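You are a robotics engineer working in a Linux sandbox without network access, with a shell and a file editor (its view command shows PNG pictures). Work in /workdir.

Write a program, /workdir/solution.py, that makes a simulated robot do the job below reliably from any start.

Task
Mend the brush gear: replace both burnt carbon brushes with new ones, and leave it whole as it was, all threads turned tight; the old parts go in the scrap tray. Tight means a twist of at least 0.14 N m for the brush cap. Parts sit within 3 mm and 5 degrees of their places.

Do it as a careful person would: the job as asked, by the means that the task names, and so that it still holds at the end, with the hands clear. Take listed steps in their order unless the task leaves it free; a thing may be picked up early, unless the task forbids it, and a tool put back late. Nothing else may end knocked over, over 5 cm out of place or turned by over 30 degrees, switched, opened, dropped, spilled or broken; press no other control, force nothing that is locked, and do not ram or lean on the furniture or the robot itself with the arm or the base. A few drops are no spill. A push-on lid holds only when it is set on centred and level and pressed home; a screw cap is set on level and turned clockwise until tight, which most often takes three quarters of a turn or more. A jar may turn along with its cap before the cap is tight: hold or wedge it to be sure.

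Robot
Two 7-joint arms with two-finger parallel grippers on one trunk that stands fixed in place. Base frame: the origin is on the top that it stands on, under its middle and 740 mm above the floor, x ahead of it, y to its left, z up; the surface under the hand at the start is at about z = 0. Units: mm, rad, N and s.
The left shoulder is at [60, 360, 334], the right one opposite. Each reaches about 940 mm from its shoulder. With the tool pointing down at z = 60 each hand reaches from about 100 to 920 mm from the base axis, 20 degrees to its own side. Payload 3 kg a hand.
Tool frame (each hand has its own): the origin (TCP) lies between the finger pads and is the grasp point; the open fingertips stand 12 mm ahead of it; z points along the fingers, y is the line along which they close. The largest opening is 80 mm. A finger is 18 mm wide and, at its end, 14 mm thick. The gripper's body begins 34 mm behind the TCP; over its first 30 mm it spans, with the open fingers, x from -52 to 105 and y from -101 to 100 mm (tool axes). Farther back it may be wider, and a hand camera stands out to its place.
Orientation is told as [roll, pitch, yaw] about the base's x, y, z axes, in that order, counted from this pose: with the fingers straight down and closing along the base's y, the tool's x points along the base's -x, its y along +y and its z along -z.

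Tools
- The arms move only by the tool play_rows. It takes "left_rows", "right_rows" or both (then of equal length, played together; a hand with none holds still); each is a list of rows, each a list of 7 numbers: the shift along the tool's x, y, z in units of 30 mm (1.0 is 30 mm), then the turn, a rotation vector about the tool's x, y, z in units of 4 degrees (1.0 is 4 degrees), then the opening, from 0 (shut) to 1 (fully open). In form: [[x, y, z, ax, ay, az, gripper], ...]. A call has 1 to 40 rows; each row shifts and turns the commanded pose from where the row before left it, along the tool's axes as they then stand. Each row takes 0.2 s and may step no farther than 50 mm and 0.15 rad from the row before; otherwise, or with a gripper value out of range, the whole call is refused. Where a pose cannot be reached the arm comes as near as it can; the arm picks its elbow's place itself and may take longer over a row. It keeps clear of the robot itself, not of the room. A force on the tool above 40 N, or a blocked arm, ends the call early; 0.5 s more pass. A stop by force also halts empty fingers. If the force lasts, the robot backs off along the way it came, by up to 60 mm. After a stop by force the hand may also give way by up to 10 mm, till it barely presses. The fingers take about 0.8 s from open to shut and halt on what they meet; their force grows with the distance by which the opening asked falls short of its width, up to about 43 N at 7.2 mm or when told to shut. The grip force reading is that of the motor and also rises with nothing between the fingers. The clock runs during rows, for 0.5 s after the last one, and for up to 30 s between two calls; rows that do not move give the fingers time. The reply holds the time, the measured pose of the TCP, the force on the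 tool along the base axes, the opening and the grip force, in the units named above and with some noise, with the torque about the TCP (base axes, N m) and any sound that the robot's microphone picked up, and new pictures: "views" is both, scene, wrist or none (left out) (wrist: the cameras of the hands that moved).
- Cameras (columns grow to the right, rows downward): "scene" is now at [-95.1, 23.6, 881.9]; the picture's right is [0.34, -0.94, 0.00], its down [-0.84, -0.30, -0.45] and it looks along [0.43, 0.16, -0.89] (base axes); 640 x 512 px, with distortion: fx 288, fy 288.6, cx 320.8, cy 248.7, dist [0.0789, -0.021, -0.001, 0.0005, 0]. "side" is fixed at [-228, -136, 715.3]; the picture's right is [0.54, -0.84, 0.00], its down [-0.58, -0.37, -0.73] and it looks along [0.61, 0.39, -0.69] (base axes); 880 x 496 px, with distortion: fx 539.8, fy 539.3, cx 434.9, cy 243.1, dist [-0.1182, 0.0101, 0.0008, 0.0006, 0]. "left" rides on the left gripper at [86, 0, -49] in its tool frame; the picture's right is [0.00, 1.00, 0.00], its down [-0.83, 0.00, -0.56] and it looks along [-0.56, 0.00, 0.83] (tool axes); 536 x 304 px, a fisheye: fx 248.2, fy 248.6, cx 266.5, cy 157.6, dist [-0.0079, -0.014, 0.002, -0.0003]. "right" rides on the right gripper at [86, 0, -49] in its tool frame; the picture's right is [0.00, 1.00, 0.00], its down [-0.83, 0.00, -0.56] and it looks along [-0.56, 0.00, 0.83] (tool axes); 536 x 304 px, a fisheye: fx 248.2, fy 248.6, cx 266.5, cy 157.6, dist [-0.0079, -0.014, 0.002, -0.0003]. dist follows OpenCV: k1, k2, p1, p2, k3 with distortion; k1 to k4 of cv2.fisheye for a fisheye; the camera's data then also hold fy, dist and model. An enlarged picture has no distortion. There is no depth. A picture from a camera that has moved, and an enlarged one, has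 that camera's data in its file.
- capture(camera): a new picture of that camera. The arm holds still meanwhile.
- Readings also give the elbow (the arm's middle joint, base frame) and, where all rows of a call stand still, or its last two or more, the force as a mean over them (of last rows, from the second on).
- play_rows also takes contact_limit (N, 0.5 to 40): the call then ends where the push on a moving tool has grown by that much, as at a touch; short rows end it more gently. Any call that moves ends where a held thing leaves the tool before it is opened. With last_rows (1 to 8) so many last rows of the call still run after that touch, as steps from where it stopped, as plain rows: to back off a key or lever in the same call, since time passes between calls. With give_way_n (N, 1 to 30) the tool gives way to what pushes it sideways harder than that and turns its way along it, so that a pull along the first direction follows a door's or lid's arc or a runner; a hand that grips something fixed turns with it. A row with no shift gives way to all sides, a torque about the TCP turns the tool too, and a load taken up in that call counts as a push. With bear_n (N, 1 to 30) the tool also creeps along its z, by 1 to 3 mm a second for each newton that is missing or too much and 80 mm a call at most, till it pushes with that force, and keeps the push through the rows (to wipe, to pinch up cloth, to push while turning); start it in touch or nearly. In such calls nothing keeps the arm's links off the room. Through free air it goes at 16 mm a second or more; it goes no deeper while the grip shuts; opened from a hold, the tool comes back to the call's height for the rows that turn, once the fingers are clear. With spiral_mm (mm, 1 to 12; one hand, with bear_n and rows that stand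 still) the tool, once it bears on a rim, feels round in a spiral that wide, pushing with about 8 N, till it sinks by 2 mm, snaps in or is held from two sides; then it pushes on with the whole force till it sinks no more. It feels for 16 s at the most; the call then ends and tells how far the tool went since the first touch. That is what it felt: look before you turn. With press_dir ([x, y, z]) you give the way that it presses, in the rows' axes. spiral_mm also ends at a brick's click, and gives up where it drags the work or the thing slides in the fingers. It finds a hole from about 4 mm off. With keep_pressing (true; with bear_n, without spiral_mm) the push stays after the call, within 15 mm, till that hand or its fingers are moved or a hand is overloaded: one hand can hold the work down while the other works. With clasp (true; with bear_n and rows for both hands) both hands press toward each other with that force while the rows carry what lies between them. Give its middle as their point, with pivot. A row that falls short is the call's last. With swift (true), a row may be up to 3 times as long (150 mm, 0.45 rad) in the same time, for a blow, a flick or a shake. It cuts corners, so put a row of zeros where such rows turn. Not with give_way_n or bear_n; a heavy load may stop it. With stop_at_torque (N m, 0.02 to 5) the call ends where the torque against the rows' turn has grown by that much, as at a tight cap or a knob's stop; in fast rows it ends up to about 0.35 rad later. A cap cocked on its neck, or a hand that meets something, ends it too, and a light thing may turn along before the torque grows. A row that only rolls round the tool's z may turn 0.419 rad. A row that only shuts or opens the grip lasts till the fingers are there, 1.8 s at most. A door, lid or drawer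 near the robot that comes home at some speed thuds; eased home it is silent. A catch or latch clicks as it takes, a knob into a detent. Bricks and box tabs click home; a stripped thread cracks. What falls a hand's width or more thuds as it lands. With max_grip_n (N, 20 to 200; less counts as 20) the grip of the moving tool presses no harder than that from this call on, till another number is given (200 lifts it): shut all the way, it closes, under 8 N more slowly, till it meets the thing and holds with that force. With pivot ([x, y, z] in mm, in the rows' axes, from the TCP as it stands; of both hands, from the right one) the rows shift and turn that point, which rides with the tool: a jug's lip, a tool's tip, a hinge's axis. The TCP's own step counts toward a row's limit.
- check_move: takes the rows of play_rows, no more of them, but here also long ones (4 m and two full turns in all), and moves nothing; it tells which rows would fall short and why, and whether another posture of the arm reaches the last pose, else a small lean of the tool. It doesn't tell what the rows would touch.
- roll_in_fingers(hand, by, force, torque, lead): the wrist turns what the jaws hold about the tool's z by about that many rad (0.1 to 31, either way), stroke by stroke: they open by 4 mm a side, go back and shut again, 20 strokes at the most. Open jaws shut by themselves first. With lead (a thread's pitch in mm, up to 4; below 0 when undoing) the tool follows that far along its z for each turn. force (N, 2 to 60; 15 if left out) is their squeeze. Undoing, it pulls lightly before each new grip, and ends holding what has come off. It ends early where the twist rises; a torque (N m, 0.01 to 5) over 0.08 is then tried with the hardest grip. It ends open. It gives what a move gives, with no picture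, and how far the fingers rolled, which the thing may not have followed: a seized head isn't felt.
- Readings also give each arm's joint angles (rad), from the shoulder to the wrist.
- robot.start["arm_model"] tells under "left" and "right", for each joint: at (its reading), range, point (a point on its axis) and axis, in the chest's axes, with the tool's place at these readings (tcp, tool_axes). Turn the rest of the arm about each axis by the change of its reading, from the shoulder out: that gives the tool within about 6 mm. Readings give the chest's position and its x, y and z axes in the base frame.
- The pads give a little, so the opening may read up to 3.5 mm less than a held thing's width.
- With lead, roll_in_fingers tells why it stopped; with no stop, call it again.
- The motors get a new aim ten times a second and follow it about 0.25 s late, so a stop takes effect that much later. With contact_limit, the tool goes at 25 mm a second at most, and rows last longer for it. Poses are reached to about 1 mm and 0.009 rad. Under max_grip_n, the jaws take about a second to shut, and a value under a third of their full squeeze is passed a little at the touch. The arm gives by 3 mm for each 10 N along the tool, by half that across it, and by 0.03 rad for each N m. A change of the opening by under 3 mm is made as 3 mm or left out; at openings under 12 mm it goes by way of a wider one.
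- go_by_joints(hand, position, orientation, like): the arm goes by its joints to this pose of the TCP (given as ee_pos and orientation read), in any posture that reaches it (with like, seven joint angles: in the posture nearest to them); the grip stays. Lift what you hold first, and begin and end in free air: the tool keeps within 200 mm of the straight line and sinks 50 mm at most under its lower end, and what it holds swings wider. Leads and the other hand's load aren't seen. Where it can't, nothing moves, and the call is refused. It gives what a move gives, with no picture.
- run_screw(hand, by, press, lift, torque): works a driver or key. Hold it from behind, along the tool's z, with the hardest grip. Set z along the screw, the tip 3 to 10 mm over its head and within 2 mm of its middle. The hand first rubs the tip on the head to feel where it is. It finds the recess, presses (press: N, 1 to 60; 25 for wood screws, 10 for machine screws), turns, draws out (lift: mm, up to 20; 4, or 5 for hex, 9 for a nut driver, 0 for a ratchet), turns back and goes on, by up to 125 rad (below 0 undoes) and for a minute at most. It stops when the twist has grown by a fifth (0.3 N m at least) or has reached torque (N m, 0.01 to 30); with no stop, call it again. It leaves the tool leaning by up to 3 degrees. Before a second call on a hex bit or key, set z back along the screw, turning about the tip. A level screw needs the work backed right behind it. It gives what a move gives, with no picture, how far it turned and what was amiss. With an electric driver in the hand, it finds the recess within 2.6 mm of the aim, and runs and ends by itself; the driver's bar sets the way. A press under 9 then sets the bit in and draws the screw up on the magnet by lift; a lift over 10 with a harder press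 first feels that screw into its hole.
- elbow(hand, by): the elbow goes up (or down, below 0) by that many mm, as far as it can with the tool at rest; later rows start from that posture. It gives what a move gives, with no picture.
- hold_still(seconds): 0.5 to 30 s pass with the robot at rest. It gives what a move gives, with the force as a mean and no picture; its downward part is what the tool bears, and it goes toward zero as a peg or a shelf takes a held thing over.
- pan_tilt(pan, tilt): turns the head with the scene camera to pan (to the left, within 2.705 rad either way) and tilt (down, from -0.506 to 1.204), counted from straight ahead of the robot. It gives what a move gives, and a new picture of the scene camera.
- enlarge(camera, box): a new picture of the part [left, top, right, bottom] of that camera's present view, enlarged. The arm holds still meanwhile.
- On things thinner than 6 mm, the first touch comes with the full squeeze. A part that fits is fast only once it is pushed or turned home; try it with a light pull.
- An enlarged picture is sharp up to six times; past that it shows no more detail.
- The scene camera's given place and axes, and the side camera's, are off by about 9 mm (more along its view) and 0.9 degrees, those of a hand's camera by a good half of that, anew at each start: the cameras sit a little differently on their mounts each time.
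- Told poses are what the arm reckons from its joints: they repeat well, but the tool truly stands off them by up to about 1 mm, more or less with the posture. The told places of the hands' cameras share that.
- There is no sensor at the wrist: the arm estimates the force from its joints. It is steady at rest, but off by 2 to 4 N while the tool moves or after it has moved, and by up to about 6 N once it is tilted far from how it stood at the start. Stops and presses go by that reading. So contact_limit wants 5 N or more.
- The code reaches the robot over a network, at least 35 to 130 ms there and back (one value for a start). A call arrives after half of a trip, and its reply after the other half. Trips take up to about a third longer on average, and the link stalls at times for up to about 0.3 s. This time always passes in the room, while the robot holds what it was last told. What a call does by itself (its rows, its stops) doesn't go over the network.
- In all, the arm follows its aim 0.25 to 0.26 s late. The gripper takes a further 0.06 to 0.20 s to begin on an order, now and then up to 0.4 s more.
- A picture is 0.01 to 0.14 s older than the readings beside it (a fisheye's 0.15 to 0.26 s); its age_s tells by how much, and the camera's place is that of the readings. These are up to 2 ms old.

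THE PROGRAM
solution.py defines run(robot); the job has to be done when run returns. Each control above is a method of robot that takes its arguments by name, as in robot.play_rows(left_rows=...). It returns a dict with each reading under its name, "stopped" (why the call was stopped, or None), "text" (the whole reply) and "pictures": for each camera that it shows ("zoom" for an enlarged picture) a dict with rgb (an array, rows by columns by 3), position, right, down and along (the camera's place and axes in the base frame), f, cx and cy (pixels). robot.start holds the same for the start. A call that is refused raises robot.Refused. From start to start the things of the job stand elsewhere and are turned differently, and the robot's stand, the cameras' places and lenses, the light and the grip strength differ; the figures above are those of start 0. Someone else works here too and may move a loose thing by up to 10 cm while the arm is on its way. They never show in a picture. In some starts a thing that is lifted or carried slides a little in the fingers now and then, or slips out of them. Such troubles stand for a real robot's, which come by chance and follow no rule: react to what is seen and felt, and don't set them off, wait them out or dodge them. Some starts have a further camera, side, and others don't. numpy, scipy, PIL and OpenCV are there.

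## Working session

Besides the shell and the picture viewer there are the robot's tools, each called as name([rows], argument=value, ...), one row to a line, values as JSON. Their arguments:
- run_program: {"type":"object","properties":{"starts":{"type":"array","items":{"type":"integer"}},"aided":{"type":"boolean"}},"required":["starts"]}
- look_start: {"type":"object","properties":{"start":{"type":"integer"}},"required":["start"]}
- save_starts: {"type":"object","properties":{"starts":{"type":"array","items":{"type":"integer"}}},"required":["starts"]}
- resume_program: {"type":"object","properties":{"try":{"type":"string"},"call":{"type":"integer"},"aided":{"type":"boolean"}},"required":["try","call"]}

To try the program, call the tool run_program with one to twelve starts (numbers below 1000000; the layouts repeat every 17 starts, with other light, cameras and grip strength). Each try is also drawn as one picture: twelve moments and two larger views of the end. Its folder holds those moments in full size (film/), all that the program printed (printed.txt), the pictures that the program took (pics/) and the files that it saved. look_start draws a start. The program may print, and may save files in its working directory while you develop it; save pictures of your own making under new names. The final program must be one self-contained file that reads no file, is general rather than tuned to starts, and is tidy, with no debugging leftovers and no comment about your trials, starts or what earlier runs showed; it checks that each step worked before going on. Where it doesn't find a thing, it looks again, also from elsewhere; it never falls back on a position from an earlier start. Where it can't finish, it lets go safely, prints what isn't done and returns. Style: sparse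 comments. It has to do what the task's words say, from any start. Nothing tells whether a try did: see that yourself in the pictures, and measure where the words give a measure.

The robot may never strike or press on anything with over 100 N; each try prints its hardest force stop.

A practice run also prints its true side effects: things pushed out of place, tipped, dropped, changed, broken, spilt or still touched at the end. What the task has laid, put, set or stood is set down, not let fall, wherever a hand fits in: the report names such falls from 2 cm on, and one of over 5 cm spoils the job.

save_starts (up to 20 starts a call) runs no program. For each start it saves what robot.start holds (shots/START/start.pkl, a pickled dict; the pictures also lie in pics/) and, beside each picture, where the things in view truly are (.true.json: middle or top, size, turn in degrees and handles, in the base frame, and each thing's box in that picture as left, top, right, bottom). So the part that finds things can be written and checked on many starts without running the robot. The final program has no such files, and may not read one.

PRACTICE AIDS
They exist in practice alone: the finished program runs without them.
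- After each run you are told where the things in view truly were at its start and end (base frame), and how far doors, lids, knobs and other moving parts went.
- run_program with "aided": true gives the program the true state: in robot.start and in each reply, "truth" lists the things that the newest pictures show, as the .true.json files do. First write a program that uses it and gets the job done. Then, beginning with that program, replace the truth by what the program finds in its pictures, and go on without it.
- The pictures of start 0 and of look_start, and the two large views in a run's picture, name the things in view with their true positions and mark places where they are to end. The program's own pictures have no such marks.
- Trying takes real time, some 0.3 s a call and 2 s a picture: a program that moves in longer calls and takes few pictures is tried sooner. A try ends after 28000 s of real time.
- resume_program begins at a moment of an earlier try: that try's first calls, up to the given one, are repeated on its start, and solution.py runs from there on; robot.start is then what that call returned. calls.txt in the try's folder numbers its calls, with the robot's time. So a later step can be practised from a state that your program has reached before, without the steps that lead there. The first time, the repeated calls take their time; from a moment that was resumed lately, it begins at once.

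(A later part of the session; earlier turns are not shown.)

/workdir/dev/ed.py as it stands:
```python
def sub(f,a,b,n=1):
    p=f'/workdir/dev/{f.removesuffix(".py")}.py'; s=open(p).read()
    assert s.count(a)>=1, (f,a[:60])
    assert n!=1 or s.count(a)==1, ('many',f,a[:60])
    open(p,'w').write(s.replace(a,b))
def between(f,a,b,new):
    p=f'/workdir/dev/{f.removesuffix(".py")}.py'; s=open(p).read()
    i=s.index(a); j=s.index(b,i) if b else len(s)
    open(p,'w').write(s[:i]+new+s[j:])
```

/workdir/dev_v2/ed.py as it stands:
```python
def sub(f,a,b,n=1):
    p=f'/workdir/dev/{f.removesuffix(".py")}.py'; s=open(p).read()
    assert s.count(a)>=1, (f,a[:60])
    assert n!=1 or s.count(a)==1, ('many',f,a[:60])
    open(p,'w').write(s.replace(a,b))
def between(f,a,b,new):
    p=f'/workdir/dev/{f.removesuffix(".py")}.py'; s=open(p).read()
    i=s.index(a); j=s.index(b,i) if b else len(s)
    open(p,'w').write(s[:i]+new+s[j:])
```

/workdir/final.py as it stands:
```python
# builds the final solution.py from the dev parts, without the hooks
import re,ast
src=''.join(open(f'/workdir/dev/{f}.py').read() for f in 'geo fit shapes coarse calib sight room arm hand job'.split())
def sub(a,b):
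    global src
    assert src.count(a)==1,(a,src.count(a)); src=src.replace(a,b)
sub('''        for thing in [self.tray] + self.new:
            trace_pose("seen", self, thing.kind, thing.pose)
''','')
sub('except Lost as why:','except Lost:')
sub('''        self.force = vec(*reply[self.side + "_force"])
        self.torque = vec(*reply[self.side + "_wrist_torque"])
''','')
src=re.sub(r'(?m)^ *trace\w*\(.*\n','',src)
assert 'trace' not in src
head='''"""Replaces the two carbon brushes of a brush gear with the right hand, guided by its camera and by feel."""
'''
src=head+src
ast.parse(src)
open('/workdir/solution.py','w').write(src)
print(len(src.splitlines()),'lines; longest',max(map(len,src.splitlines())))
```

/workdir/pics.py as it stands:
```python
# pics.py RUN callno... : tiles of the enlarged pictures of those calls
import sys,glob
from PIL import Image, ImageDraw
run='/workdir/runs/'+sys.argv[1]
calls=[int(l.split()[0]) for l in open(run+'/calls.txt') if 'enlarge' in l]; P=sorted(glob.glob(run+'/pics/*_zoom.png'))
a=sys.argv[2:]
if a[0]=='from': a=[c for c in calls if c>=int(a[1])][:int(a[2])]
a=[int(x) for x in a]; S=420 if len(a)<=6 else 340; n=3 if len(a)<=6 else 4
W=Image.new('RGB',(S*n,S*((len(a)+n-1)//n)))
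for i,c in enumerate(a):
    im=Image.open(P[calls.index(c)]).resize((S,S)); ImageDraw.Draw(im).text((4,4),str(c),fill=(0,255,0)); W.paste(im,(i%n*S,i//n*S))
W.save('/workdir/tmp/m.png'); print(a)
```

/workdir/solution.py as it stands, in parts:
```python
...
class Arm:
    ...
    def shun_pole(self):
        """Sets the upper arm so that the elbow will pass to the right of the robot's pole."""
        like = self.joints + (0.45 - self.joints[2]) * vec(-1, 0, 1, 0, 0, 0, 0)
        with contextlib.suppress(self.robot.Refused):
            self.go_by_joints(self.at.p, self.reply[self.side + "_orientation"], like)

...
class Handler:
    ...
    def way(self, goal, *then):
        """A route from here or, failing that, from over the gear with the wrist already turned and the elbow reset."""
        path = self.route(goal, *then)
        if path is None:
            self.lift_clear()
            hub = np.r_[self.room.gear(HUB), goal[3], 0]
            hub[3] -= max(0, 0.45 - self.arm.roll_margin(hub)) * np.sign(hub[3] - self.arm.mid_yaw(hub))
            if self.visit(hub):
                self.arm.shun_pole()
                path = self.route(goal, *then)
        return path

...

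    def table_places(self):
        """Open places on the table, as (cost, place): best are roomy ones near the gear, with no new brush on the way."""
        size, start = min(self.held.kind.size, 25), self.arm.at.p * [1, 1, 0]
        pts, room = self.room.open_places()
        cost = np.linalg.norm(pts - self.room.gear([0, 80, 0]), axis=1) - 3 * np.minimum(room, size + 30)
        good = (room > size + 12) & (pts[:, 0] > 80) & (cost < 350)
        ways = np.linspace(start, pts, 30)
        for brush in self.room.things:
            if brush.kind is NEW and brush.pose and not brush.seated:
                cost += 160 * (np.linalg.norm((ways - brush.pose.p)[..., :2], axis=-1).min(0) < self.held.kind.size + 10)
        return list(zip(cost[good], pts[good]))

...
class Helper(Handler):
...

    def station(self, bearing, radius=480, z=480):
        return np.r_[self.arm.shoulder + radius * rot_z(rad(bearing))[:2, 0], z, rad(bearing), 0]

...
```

```bash
cd /workdir; python pics.py 090_start199 from 1 16
```

```text
[10, 15, 20, 25, 29, 34, 39, 43, 48, 53, 63, 84, 101, 138, 183, 191]
```

View /workdir/tmp/m.png

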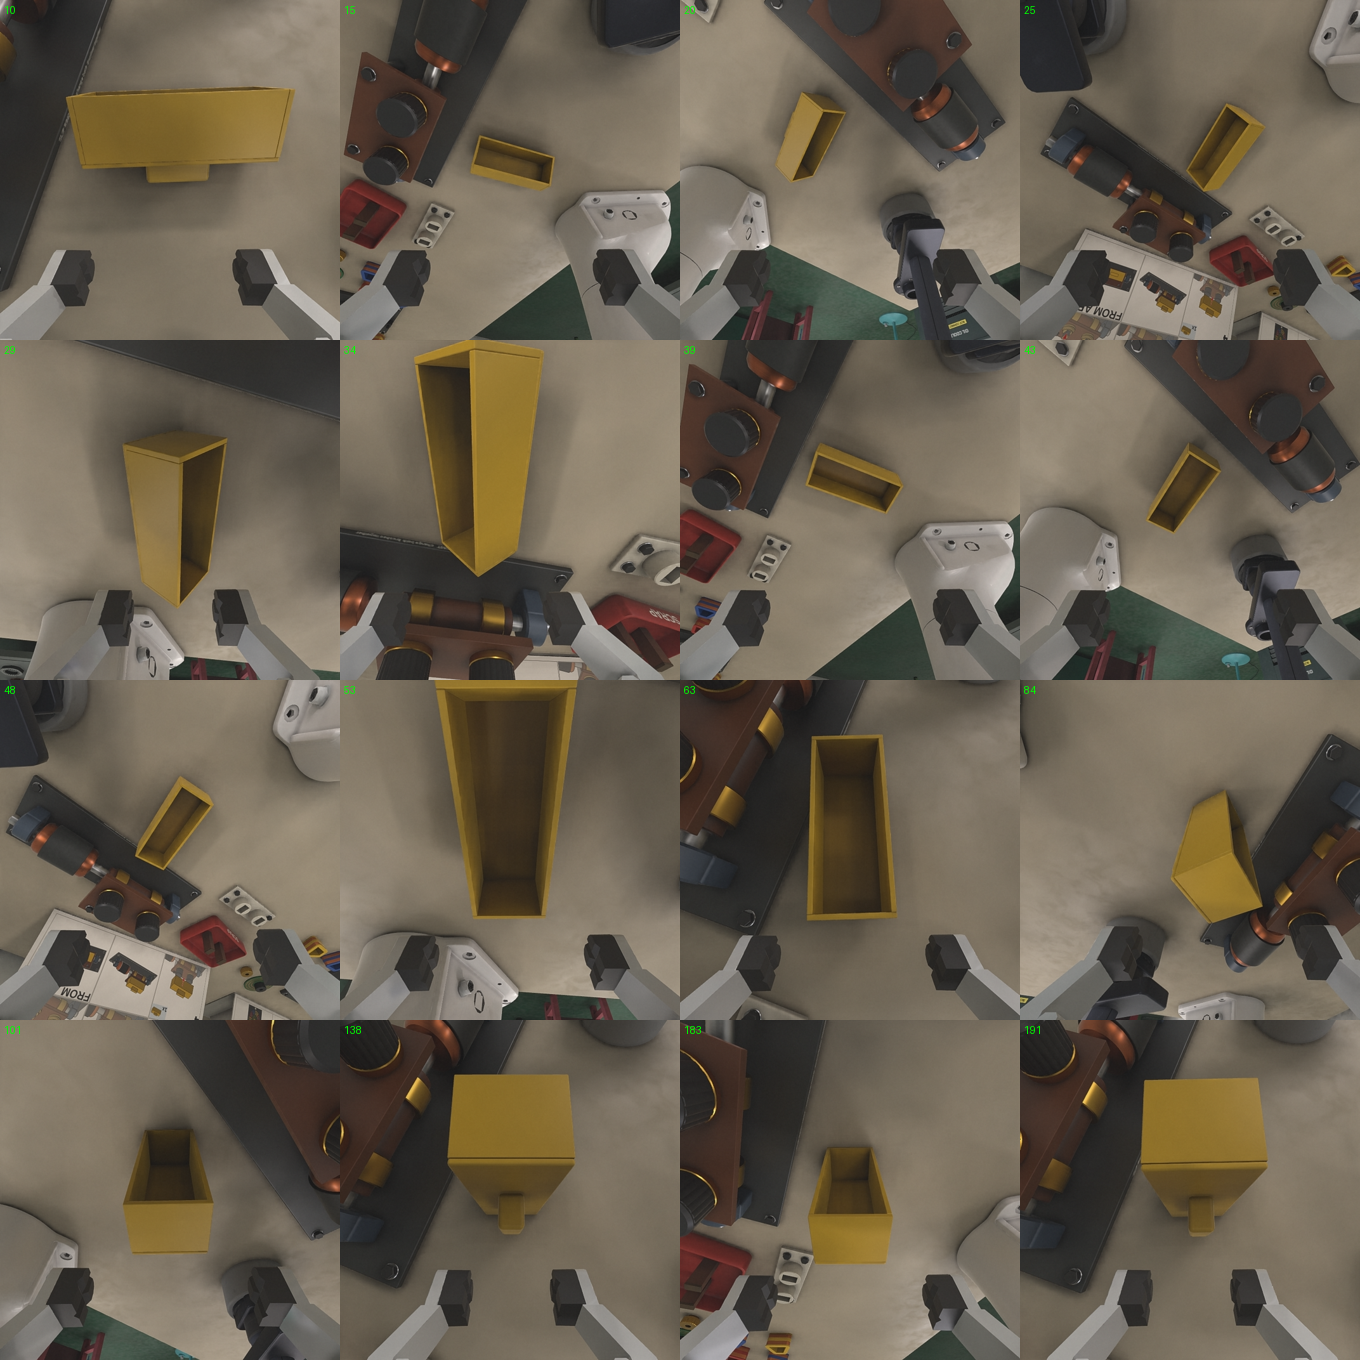

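```bash
cd /workdir/dev; python - <<'E'
from ed import *
sub('job','''    def station(self, bearing''','''    def table_places(self):
        other = self.arm.shoulder * [1, -1]
        return [(cost + 4 * max(0, math.dist(at[:2], other) - 760), at) for cost, at in super().table_places()]

    def station(self, bearing''')
sub('hand','''                self.arm.shun_pole()
''','''                self.arm.shun_pole()
''')
E
cd ..; python final.py; python dev/lint.py; cp solution.py final_v3.py; sed -n '/^class Helper/,/    def spot(self)/p' solution.py
```

```text
1784 lines; longest 134
unused: ['run']
class Helper(Handler):
    """The left hand: it waits behind the robot, and brings what the right one has seen but cannot reach."""

    def glance(self, kind, pose, *_):
        return pose

    def way(self, goal, *then):
        return self.route(goal, *then)

    def table_places(self):
        other = self.arm.shoulder * [1, -1]
        return [(cost + 4 * max(0, math.dist(at[:2], other) - 760), at) for cost, at in super().table_places()]

    def station(self, bearing, radius=480, z=480):
        return np.r_[self.arm.shoulder + radius * rot_z(rad(bearing))[:2, 0], z, rad(bearing), 0]

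    def swing(self, bearing):
        *at, yaw, _ = self.station(bearing, 520)
        with contextlib.suppress(self.robot.Refused):
            self.arm.go_by_joints(at, [0, 0, yaw], [-yaw, 0.1, 0, 1.5, 0, 1.4, 0])

    def withdraw(self):
        self.arm.reach(*map(self.station, (30, 70, 110)), within=40)
        self.swing(152)

    def bring(self, thing, room):
        self.room = copy.copy(room)
        self.room.shoulder = self.arm.shoulder
        self.swing(110)
        self.arm.reach(self.station(70), self.station(30), self.station(10, z=340), within=40)
        try:
            if not self.take(thing, self.level_grips):
                return False
            self.park(None, self.as_held())
            return True
        finally:
            self.give_up()
            thing.pose, self.held = thing.pose or self.arm.at * self.grip, None
            self.withdraw()


class Job(Handler):
    def __init__(self, robot):
        super().__init__(robot, "right")
        self.left = Helper(robot, "left")
        self.guard = self.tray = None
        self.caps, self.burnt, self.new = [], [], []

    def steps(self):
        yield "finding the parts", self.survey
        yield "laying out the new brushes", self.lay_out
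        yield "taking off the guard", lambda: self.take_off(self.guard)
        for verb, step in (("unscrewing cap", lambda k: self.take_off(self.caps[k])), ("scrapping burnt brush", self.scrap),
                           ("fitting new brush", self.fit_brush), ("screwing on cap", self.screw_on)):
            for k in (0, 1):
                yield f"{verb} {k + 1}", functools.partial(step, k)
        yield "putting the guard back", self.put_on_guard
        yield "taking the hand away", lambda: self.travel(self.arm.goal(self.room.gear([0, 0, 260]), self.arm.here[3]))

    def have_brought(self, thing):
        left, aside = self.left, self.arm.goal(self.room.gear([40, -120, 340]), self.arm.here[3])
        return (any(left.arm.strain(goal) < 20 for _, goal in left.level_grips(thing))
                and self.visit(aside) and left.bring(thing, self.room))

    def pick_up(self, thing):
        if math.dist(thing.pose.p[:2], self.arm.shoulder) > TOO_FAR:
            self.have_brought(thing)
        return super().pick_up(thing) or self.have_brought(thing) and super().pick_up(thing)

    def spot(self):
```

run_program(starts=[204,205,206,207,208,216,217,218,219,220,209,210])

```text
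start 204: the program ran to its end; ended at 533 s after 354 calls; force stops 0; side effects: none; picture: runs/091_start204/film.png
truly, at the start (base frame, mm): new carbon brush middle [179.0, 134.0, 23.0], turned -106.0 degrees; new carbon brush middle [239.0, 246.0, 23.0], turned 113.0 degrees; brush guard middle [290.0, 64.0, 104.0], turned -135.0 degrees; scrap top [456.0, 192.0, 4.0], turned 151.0 degrees; leaflet middle [568.0, -24.0, 133.0], turned -127.0 degrees; yellow coil middle [523.0, 460.0, 12.0], turned -116.0 degrees; blue coil middle [590.0, 534.0, 12.0], turned -150.0 degrees; blue coil middle [590.0, 392.0, 12.0], turned -139.0 degrees; red coil middle [654.0, 463.0, 12.0], turned -155.0 degrees; hand nut middle [633.0, 315.0, 8.0], turned -135.0 degrees; scrap tray middle [456.0, 192.0, 15.0], turned 151.0 degrees
truly, at the end (base frame, mm): new carbon brush middle [314.0, 88.0, 81.0], turned -135.0 degrees; new carbon brush middle [265.0, 39.0, 81.0], turned 45.0 degrees; brush guard middle [290.0, 64.0, 104.0], turned -135.0 degrees; burnt carbon brush middle [481.0, 178.0, 27.0], turned -135.0 degrees; burnt carbon brush middle [435.0, 205.0, 27.0], turned -135.0 degrees; scrap top [456.0, 192.0, 4.0], turned 151.0 degrees; scrap tray middle [456.0, 192.0, 15.0], turned 151.0 degrees; leaflet middle [568.0, -24.0, 133.0], turned -127.0 degrees

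start 205: the program ran to its end; ended at 562 s after 378 calls; force stops 0; side effects: none; picture: runs/091_start205/film.png
truly, at the start (base frame, mm): new carbon brush middle [231.0, 426.0, 23.0], turned 59.0 degrees; new carbon brush middle [340.0, 293.0, 23.0], turned 44.0 degrees; brush guard middle [325.0, 99.0, 104.0], turned -135.0 degrees; scrap top [487.0, 224.0, 4.0], turned -30.0 degrees; leaflet middle [639.0, 59.0, 133.0], turned -130.0 degrees; yellow coil middle [559.0, 495.0, 12.0], turned -116.0 degrees; scrap tray middle [487.0, 224.0, 15.0], turned -30.0 degrees; blue coil middle [626.0, 569.0, 12.0], turned -150.0 degrees; blue coil middle [626.0, 428.0, 12.0], turned -139.0 degrees; red coil middle [689.0, 499.0, 12.0], turned -155.0 degrees; hand nut middle [668.0, 350.0, 8.0], turned -135.0 degrees
truly, at the end (base frame, mm): new carbon brush middle [301.0, 74.0, 81.0], turned 45.0 degrees; new carbon brush middle [350.0, 123.0, 81.0], turned 45.0 degrees; brush guard middle [325.0, 99.0, 104.0], turned -136.0 degrees; burnt carbon brush middle [511.0, 213.0, 27.0], turned -135.0 degrees; burnt carbon brush middle [467.0, 240.0, 27.0], turned -135.0 degrees; scrap top [487.0, 224.0, 4.0], turned -30.0 degrees; scrap tray middle [487.0, 224.0, 15.0], turned -30.0 degrees; leaflet middle [639.0, 59.0, 133.0], turned -130.0 degrees

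start 206: the program ran to its end; ended at 533 s after 352 calls; force stops 0; side effects: none; picture: runs/091_start206/film.png
truly, at the start (base frame, mm): new carbon brush middle [259.0, 173.0, 23.0], turned 34.0 degrees; new carbon brush middle [384.0, 428.0, 23.0], turned -92.0 degrees; brush guard middle [325.0, 99.0, 104.0], turned -135.0 degrees; scrap top [512.0, 263.0, 4.0], turned 54.0 degrees; leaflet middle [550.0, -36.0, 133.0], turned -120.0 degrees; scrap tray middle [512.0, 263.0, 15.0], turned 54.0 degrees; yellow coil middle [559.0, 495.0, 12.0], turned -116.0 degrees; blue coil middle [626.0, 428.0, 12.0], turned -139.0 degrees
truly, at the end (base frame, mm): new carbon brush middle [350.0, 124.0, 81.0], turned 45.0 degrees; new carbon brush middle [301.0, 74.0, 81.0], turned 45.0 degrees; brush guard middle [325.0, 99.0, 104.0], turned -135.0 degrees; burnt carbon brush middle [498.0, 241.0, 27.0], turned -135.0 degrees; burnt carbon brush middle [523.0, 273.0, 27.0], turned 165.0 degrees; scrap top [512.0, 263.0, 4.0], turned 54.0 degrees; leaflet middle [550.0, -36.0, 133.0], turned -120.0 degrees; scrap tray middle [512.0, 263.0, 15.0], turned 54.0 degrees

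start 207: the program ran to its end; ended at 593 s after 389 calls; force stops 0; side effects: none; picture: runs/091_start207/film.png
truly, at the start (base frame, mm): new carbon brush middle [94.0, 56.0, 23.0], turned -133.0 degrees; new carbon brush middle [189.0, 81.0, 23.0], turned 163.0 degrees; brush guard middle [219.0, -7.0, 104.0], turned -135.0 degrees; scrap top [369.0, 123.0, 4.0], turned 135.0 degrees; leaflet middle [510.0, -24.0, 133.0], turned -135.0 degrees; hand nut middle [562.0, 244.0, 8.0], turned -135.0 degrees; blue coil middle [520.0, 322.0, 12.0], turned -139.0 degrees; connection board middle [651.0, 297.0, 9.0], turned -135.0 degrees; yellow coil middle [453.0, 389.0, 12.0], turned -116.0 degrees; scrap tray middle [369.0, 123.0, 15.0], turned 135.0 degrees; red coil middle [583.0, 392.0, 12.0], turned -155.0 degrees; blue coil middle [520.0, 463.0, 12.0], turned -150.0 degrees
truly, at the end (base frame, mm): new carbon brush middle [194.0, -32.0, 81.0], turned 45.0 degrees; new carbon brush middle [244.0, 17.0, 81.0], turned -135.0 degrees; brush guard middle [219.0, -7.0, 104.0], turned -135.0 degrees; burnt carbon brush middle [387.0, 104.0, 27.0], turned -135.0 degrees; burnt carbon brush middle [349.0, 142.0, 27.0], turned -135.0 degrees; scrap top [369.0, 123.0, 4.0], turned 135.0 degrees; scrap tray middle [369.0, 123.0, 15.0], turned 135.0 degrees; leaflet middle [510.0, -24.0, 133.0], turned -135.0 degrees

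start 208: the program ran to its end; ended at 523 s after 342 calls; force stops 1, the hardest at 40 N; side effects: none; picture: runs/091_start208/film.png
truly, at the start (base frame, mm): new carbon brush middle [225.0, 216.0, 23.0], turned -112.0 degrees; new carbon brush middle [255.0, 184.0, 23.0], turned 30.0 degrees; brush guard middle [325.0, 99.0, 104.0], turned -135.0 degrees; scrap top [485.0, 221.0, 4.0], turned 169.0 degrees; leaflet middle [596.0, 25.0, 133.0], turned -140.0 degrees; yellow coil middle [559.0, 495.0, 12.0], turned -116.0 degrees
truly, at the end (base frame, mm): new carbon brush middle [301.0, 74.0, 81.0], turned -135.0 degrees; new carbon brush middle [350.0, 124.0, 81.0], turned 45.0 degrees; brush guard middle [325.0, 99.0, 104.0], turned -135.0 degrees; burnt carbon brush middle [511.0, 216.0, 27.0], turned -135.0 degrees; burnt carbon brush middle [461.0, 226.0, 27.0], turned -135.0 degrees; scrap top [486.0, 221.0, 4.0], turned 169.0 degrees; scrap tray middle [486.0, 221.0, 15.0], turned 169.0 degrees; leaflet middle [596.0, 25.0, 133.0], turned -140.0 degrees

start 216: the program ran to its end; ended at 649 s after 411 calls; force stops 0; side effects: none; picture: runs/091_start216/film.png
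truly, at the start (base frame, mm): new carbon brush middle [296.0, 248.0, 23.0], turned 165.0 degrees; new carbon brush middle [406.0, 158.0, 6.0], turned 85.0 degrees; brush guard middle [290.0, 64.0, 104.0], turned -135.0 degrees; scrap top [484.0, 214.0, 4.0], turned -146.0 degrees; leaflet middle [561.0, -9.0, 133.0], turned -127.0 degrees; yellow coil middle [523.0, 460.0, 12.0], turned -116.0 degrees; blue coil middle [590.0, 534.0, 12.0], turned -150.0 degrees; blue coil middle [590.0, 392.0, 12.0], turned -139.0 degrees; red coil middle [654.0, 463.0, 12.0], turned -155.0 degrees; hand nut middle [633.0, 315.0, 8.0], turned -135.0 degrees; scrap tray middle [484.0, 214.0, 15.0], turned -146.0 degrees; connection board middle [721.0, 368.0, 9.0], turned -135.0 degrees
truly, at the end (base frame, mm): new carbon brush middle [266.0, 39.0, 81.0], turned -135.0 degrees; new carbon brush middle [314.0, 89.0, 81.0], turned -135.0 degrees; brush guard middle [290.0, 64.0, 104.0], turned -134.0 degrees; burnt carbon brush middle [465.0, 200.0, 27.0], turned -135.0 degrees; scrap top [484.0, 215.0, 4.0], turned -146.0 degrees; leaflet middle [561.0, -9.0, 133.0], turned -127.0 degrees; scrap tray middle [484.0, 215.0, 15.0], turned -146.0 degrees

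start 217: the program ran to its end; ended at 503 s after 340 calls; force stops 0; side effects: none; picture: runs/091_start217/film.png
truly, at the start (base frame, mm): new carbon brush middle [327.0, 311.0, 23.0], turned 62.0 degrees; new carbon brush middle [430.0, 430.0, 23.0], turned 156.0 degrees; brush guard middle [290.0, 64.0, 104.0], turned -135.0 degrees; scrap top [462.0, 209.0, 4.0], turned -146.0 degrees; leaflet middle [558.0, -40.0, 133.0], turned -144.0 degrees; yellow coil middle [523.0, 460.0, 12.0], turned -116.0 degrees; blue coil middle [590.0, 534.0, 12.0], turned -150.0 degrees; blue coil middle [590.0, 392.0, 12.0], turned -139.0 degrees; red coil middle [654.0, 463.0, 12.0], turned -155.0 degrees; hand nut middle [633.0, 315.0, 8.0], turned -135.0 degrees; scrap tray middle [462.0, 209.0, 15.0], turned -146.0 degrees
truly, at the end (base frame, mm): new carbon brush middle [315.0, 89.0, 81.0], turned 45.0 degrees; new carbon brush middle [265.0, 39.0, 81.0], turned -135.0 degrees; brush guard middle [290.0, 64.0, 104.0], turned -135.0 degrees; burnt carbon brush middle [441.0, 193.0, 27.0], turned -135.0 degrees; burnt carbon brush middle [485.0, 221.0, 27.0], turned -135.0 degrees; scrap top [462.0, 209.0, 4.0], turned -146.0 degrees; leaflet middle [558.0, -40.0, 133.0], turned -144.0 degrees; scrap tray middle [462.0, 209.0, 15.0], turned -146.0 degrees

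start 218: the program ran to its end; ended at 654 s after 428 calls; force stops 0; side effects: none; picture: runs/091_start218/film.png
truly, at the start (base frame, mm): new carbon brush middle [399.0, 200.0, 6.0], turned -172.0 degrees; new carbon brush middle [164.0, 131.0, 23.0], turned 95.0 degrees; brush guard middle [290.0, 64.0, 104.0], turned -135.0 degrees; scrap top [495.0, 240.0, 4.0], turned -128.0 degrees; blue coil middle [590.0, 392.0, 12.0], turned -139.0 degrees; yellow coil middle [523.0, 460.0, 12.0], turned -116.0 degrees; leaflet middle [612.0, 7.0, 133.0], turned -143.0 degrees; hand nut middle [633.0, 315.0, 8.0], turned -135.0 degrees; red coil middle [654.0, 463.0, 12.0], turned -155.0 degrees; blue coil middle [590.0, 534.0, 12.0], turned -150.0 degrees; scrap tray middle [495.0, 240.0, 15.0], turned -128.0 degrees; connection board middle [721.0, 368.0, 9.0], turned -135.0 degrees
truly, at the end (base frame, mm): new carbon brush middle [314.0, 88.0, 81.0], turned 45.0 degrees; new carbon brush middle [265.0, 39.0, 81.0], turned 45.0 degrees; brush guard middle [290.0, 64.0, 104.0], turned -135.0 degrees; burnt carbon brush middle [490.0, 216.0, 27.0], turned -135.0 degrees; burnt carbon brush middle [517.0, 260.0, 27.0], turned -115.0 degrees; scrap top [502.0, 238.0, 4.0], turned -124.0 degrees; leaflet middle [612.0, 7.0, 133.0], turned -143.0 degrees; scrap tray middle [502.0, 238.0, 15.0], turned -124.0 degrees

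start 219: the program ran to its end; ended at 578 s after 385 calls; force stops 1, the hardest at 40 N; side effects: none; picture: runs/091_start219/film.png
truly, at the start (base frame, mm): new carbon brush middle [382.0, -24.0, 23.0], turned -84.0 degrees; new carbon brush middle [241.0, 256.0, 23.0], turned 0.0 degrees; brush guard middle [290.0, 64.0, 104.0], turned -135.0 degrees; scrap top [490.0, 194.0, 4.0], turned -147.0 degrees; leaflet middle [556.0, -63.0, 133.0], turned -142.0 degrees; yellow coil middle [523.0, 460.0, 12.0], turned -116.0 degrees; blue coil middle [590.0, 392.0, 12.0], turned -139.0 degrees; scrap tray middle [490.0, 194.0, 15.0], turned -147.0 degrees; hand nut middle [633.0, 315.0, 8.0], turned -135.0 degrees; blue coil middle [590.0, 534.0, 12.0], turned -150.0 degrees; red coil middle [654.0, 463.0, 12.0], turned -155.0 degrees; connection board middle [721.0, 368.0, 9.0], turned -135.0 degrees
truly, at the end (base frame, mm): new carbon brush middle [315.0, 89.0, 81.0], turned 45.0 degrees; new carbon brush middle [265.0, 39.0, 81.0], turned 45.0 degrees; brush guard middle [290.0, 64.0, 104.0], turned -135.0 degrees; burnt carbon brush middle [470.0, 180.0, 27.0], turned -135.0 degrees; burnt carbon brush middle [514.0, 207.0, 27.0], turned -135.0 degrees; scrap top [491.0, 194.0, 4.0], turned -147.0 degrees; leaflet middle [556.0, -63.0, 133.0], turned -142.0 degrees; scrap tray middle [491.0, 194.0, 15.0], turned -147.0 degrees

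start 220: the program ran to its end; ended at 530 s after 363 calls; force stops 2, the hardest at 40 N; side effects: none; picture: runs/091_start220/film.png
truly, at the start (base frame, mm): new carbon brush middle [154.0, 131.0, 23.0], turned -133.0 degrees; new carbon brush middle [326.0, -24.0, 23.0], turned 0.0 degrees; brush guard middle [290.0, 64.0, 104.0], turned -135.0 degrees; scrap top [487.0, 162.0, 4.0], turned -129.0 degrees; leaflet middle [539.0, -44.0, 133.0], turned -135.0 degrees; blue coil middle [590.0, 392.0, 12.0], turned -139.0 degrees; yellow coil middle [523.0, 460.0, 12.0], turned -116.0 degrees; red coil middle [654.0, 463.0, 12.0], turned -155.0 degrees; hand nut middle [633.0, 315.0, 8.0], turned -135.0 degrees; blue coil middle [590.0, 534.0, 12.0], turned -150.0 degrees; connection board middle [721.0, 368.0, 9.0], turned -135.0 degrees; scrap tray middle [487.0, 162.0, 15.0], turned -129.0 degrees
truly, at the end (base frame, mm): new carbon brush middle [265.0, 39.0, 81.0], turned -135.0 degrees; new carbon brush middle [315.0, 88.0, 81.0], turned 45.0 degrees; brush guard middle [290.0, 64.0, 104.0], turned -135.0 degrees; burnt carbon brush middle [472.0, 142.0, 27.0], turned -135.0 degrees; burnt carbon brush middle [506.0, 182.0, 27.0], turned -135.0 degrees; scrap top [487.0, 162.0, 4.0], turned -129.0 degrees; leaflet middle [539.0, -44.0, 133.0], turned -135.0 degrees; scrap tray middle [487.0, 162.0, 15.0], turned -129.0 degrees

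start 209: the program ran to its end; ended at 549 s after 380 calls; force stops 1, the hardest at 40 N; side effects: none; picture: runs/091_start209/film.png
truly, at the start (base frame, mm): new carbon brush middle [252.0, 280.0, 23.0], turned 91.0 degrees; new carbon brush middle [134.0, 94.0, 23.0], turned 109.0 degrees; brush guard middle [255.0, 28.0, 104.0], turned -135.0 degrees; scrap top [418.0, 164.0, 4.0], turned -148.0 degrees; leaflet middle [523.0, -34.0, 133.0], turned -132.0 degrees; yellow coil middle [488.0, 424.0, 12.0], turned -116.0 degrees; blue coil middle [555.0, 499.0, 12.0], turned -150.0 degrees; blue coil middle [555.0, 357.0, 12.0], turned -139.0 degrees; red coil middle [619.0, 428.0, 12.0], turned -155.0 degrees; hand nut middle [598.0, 279.0, 8.0], turned -135.0 degrees; connection board middle [686.0, 332.0, 9.0], turned -135.0 degrees; scrap tray middle [418.0, 164.0, 15.0], turned -148.0 degrees
truly, at the end (base frame, mm): new carbon brush middle [230.0, 3.0, 81.0], turned 45.0 degrees; new carbon brush middle [279.0, 53.0, 81.0], turned 45.0 degrees; brush guard middle [255.0, 28.0, 104.0], turned -135.0 degrees; burnt carbon brush middle [397.0, 149.0, 27.0], turned -135.0 degrees; burnt carbon brush middle [442.0, 178.0, 27.0], turned -135.0 degrees; scrap top [418.0, 165.0, 4.0], turned -148.0 degrees; leaflet middle [523.0, -34.0, 133.0], turned -132.0 degrees; scrap tray middle [418.0, 165.0, 15.0], turned -148.0 degrees

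start 210: the program ran to its end; ended at 564 s after 357 calls; force stops 0; side effects: none; picture: runs/091_start210/film.png
truly, at the start (base frame, mm): new carbon brush middle [294.0, 317.0, 23.0], turned -151.0 degrees; new carbon brush middle [184.0, 124.0, 23.0], turned 146.0 degrees; brush guard middle [290.0, 64.0, 104.0], turned -135.0 degrees; scrap top [481.0, 197.0, 4.0], turned -124.0 degrees; leaflet middle [601.0, 29.0, 133.0], turned -143.0 degrees; yellow coil middle [523.0, 460.0, 12.0], turned -116.0 degrees; blue coil middle [590.0, 392.0, 12.0], turned -139.0 degrees; scrap tray middle [481.0, 197.0, 15.0], turned -124.0 degrees; hand nut middle [633.0, 315.0, 8.0], turned -135.0 degrees; blue coil middle [590.0, 534.0, 12.0], turned -150.0 degrees; red coil middle [654.0, 463.0, 12.0], turned -155.0 degrees
truly, at the end (base frame, mm): new carbon brush middle [265.0, 39.0, 81.0], turned -135.0 degrees; new carbon brush middle [314.0, 88.0, 81.0], turned 45.0 degrees; brush guard middle [290.0, 64.0, 104.0], turned -135.0 degrees; burnt carbon brush middle [468.0, 174.0, 27.0], turned -135.0 degrees; burnt carbon brush middle [498.0, 217.0, 27.0], turned -135.0 degrees; scrap top [481.0, 197.0, 4.0], turned -124.0 degrees; scrap tray middle [481.0, 197.0, 15.0], turned -124.0 degrees; leaflet middle [601.0, 29.0, 133.0], turned -143.0 degrees
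```

```bash
cd /workdir; cmp solution.py final_v3.py && echo same; cat runs/091_start2*/printed.txt | head; grep enlarge runs/091_start216/calls.txt | awk '{printf "%s@%s ", $1, $2}'; echo; grep enlarge runs/091_start218/calls.txt | awk '{printf "%s@%s ", $1, $2}'
```

```text
same
8@13.4 13@19.4 18@24.1 22@28.1 26@32.2 31@36.9 36@41.7 40@44.8 45@49.9 50@84.6 58@101.3 79@131.1 96@155.9 134@224.2 169@287.2 177@298.1 185@307.1 189@312.1 197@323.4 205@332.4 209@339.7 229@367.7 252@402.7 261@413.9 268@423.5 272@428.2 282@440.6 289@450.9 293@454.9 303@467.4 339@536.2 343@540.4 353@552.5 387@618.3 392@623.1 401@634.1 408@645.7 
9@14.4 14@20.6 19@25.3 23@29.2 27@33.1 32@37.8 37@42.6 41@45.5 46@50.6 52@73.7 72@102.9 89@128.0 125@192.3 170@276.1 178@287.0 186@296.0 191@303.1 199@314.0 208@324.4 213@333.2 235@365.6 274@409.1 283@420.1 290@430.0 294@434.6 304@446.9 311@458.1 315@462.1 325@473.8 353@531.9 362@544.6 376@565.9 405@622.8 408@625.9 417@637.0 425@650.9 
```

View /workdir/runs/091_start216/film.png

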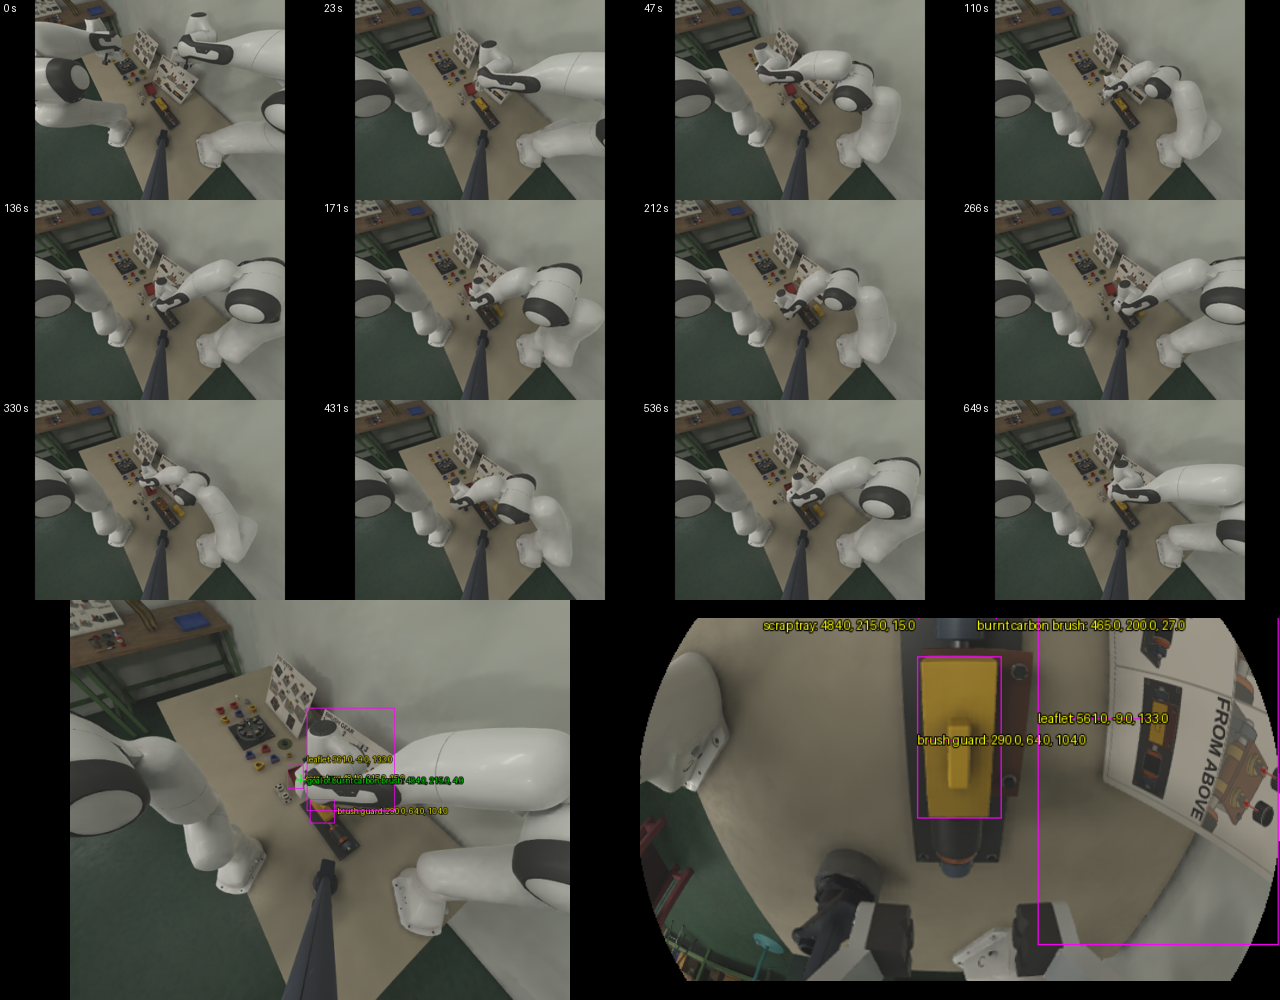

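```bash
cd /workdir && cmp solution.py final_v3.py && echo same && wc -l solution.py && python pics.py 091_start216 189 205 209; ls runs | tail -15
```

```text
same
1784 solution.py
[189, 205, 209]
088_start200
089_start200
090_start199
091_start204
091_start205
091_start206
091_start207
091_start208
091_start209
091_start210
091_start216
091_start217
091_start218
091_start219
091_start220
```

View /workdir/tmp/m.png

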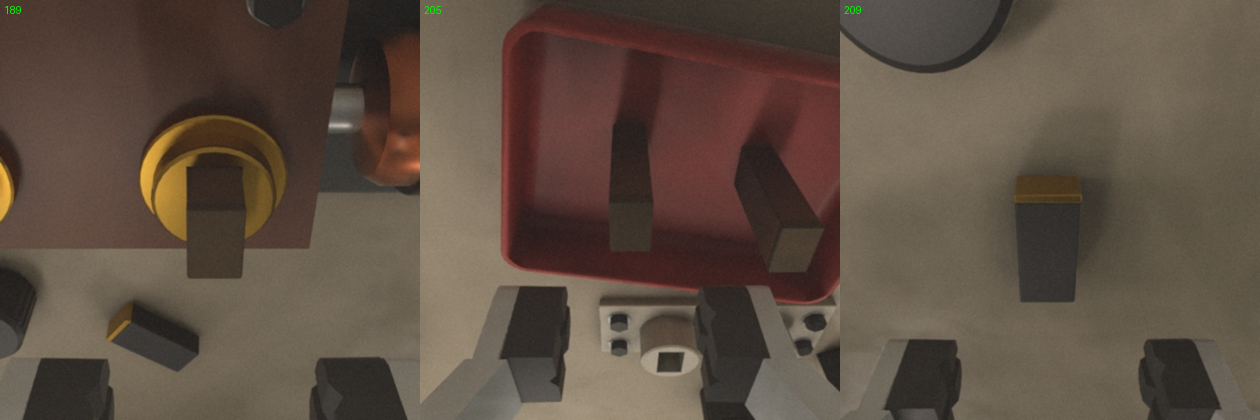

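```bash
cd /workdir && cat pics.py; python pics.py 091_start218 178 186 191 208 213 235; ls runs/091_start218; sed -n 170,240p runs/091_start218/calls.txt | cut -c1-170
```

```text
# pics.py RUN callno... : tiles of the enlarged pictures of those calls
import sys,glob
from PIL import Image, ImageDraw
run='/workdir/runs/'+sys.argv[1]
calls=[int(l.split()[0]) for l in open(run+'/calls.txt') if 'enlarge' in l]; P=sorted(glob.glob(run+'/pics/*_zoom.png'))
a=sys.argv[2:]
if a[0]=='from': a=[c for c in calls if c>=int(a[1])][:int(a[2])]
a=[int(x) for x in a]; S=420 if len(a)<=6 else 340; n=3 if len(a)<=6 else 4
W=Image.new('RGB',(S*n,S*((len(a)+n-1)//n)))
for i,c in enumerate(a):
    im=Image.open(P[calls.index(c)]).resize((S,S)); ImageDraw.Draw(im).text((4,4),str(c),fill=(0,255,0)); W.paste(im,(i%n*S,i//n*S))
W.save('/workdir/tmp/m.png'); print(a)
[178, 186, 191, 208, 213, 235]
calls.txt
film
film.png
pics
printed.txt
solution.py
170 276.1 s enlarge
171 277.9 s play_rows
172 279.9 s play_rows
173 281.1 s play_rows
174 283.3 s play_rows
175 283.5 s check_move
176 285.3 s play_rows
177 286.9 s play_rows
178 287.0 s enlarge
179 287.6 s check_move
180 287.7 s check_move
181 289.3 s play_rows
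182 290.9 s play_rows
183 293.8 s play_rows
184 294.8 s play_rows
185 295.9 s play_rows
186 296.0 s enlarge
187 297.0 s check_move
188 299.4 s play_rows
189 300.8 s play_rows
190 303.0 s play_rows
191 303.1 s enlarge
192 304.9 s play_rows
193 306.7 s play_rows
194 307.9 s play_rows
195 310.1 s play_rows
196 310.3 s check_move
197 312.1 s play_rows
198 313.9 s play_rows
199 314.0 s enlarge
200 314.6 s check_move
201 314.8 s check_move
202 316.2 s play_rows
203 317.4 s play_rows
204 318.8 s play_rows
205 322.0 s play_rows
206 323.2 s play_rows
207 324.2 s play_rows
208 324.4 s enlarge
209 328.5 s check_move
210 330.1 s play_rows
211 331.7 s play_rows
212 333.1 s play_rows
213 333.2 s enlarge
214 336.1 s play_rows
215 338.1 s play_rows
216 339.5 s play_rows
217 339.6 s check_move
218 341.6 s check_move
219 342.8 s play_rows
220 342.9 s check_move
221 344.8 s play_rows
222 346.7 s play_rows
223 348.4 s play_rows
224 350.0 s play_rows
225 351.6 s play_rows
226 354.6 s play_rows
227 355.6 s play_rows
228 356.8 s play_rows
229 357.0 s check_move
230 358.8 s play_rows
231 360.6 s play_rows
232 362.3 s play_rows
233 363.9 s play_rows
234 365.5 s play_rows
235 365.6 s enlarge
236 368.6 s play_rows
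237 370.4 s play_rows
238 371.9 s play_rows
239 371.9 s check_move
240 374.0 s check_move
```

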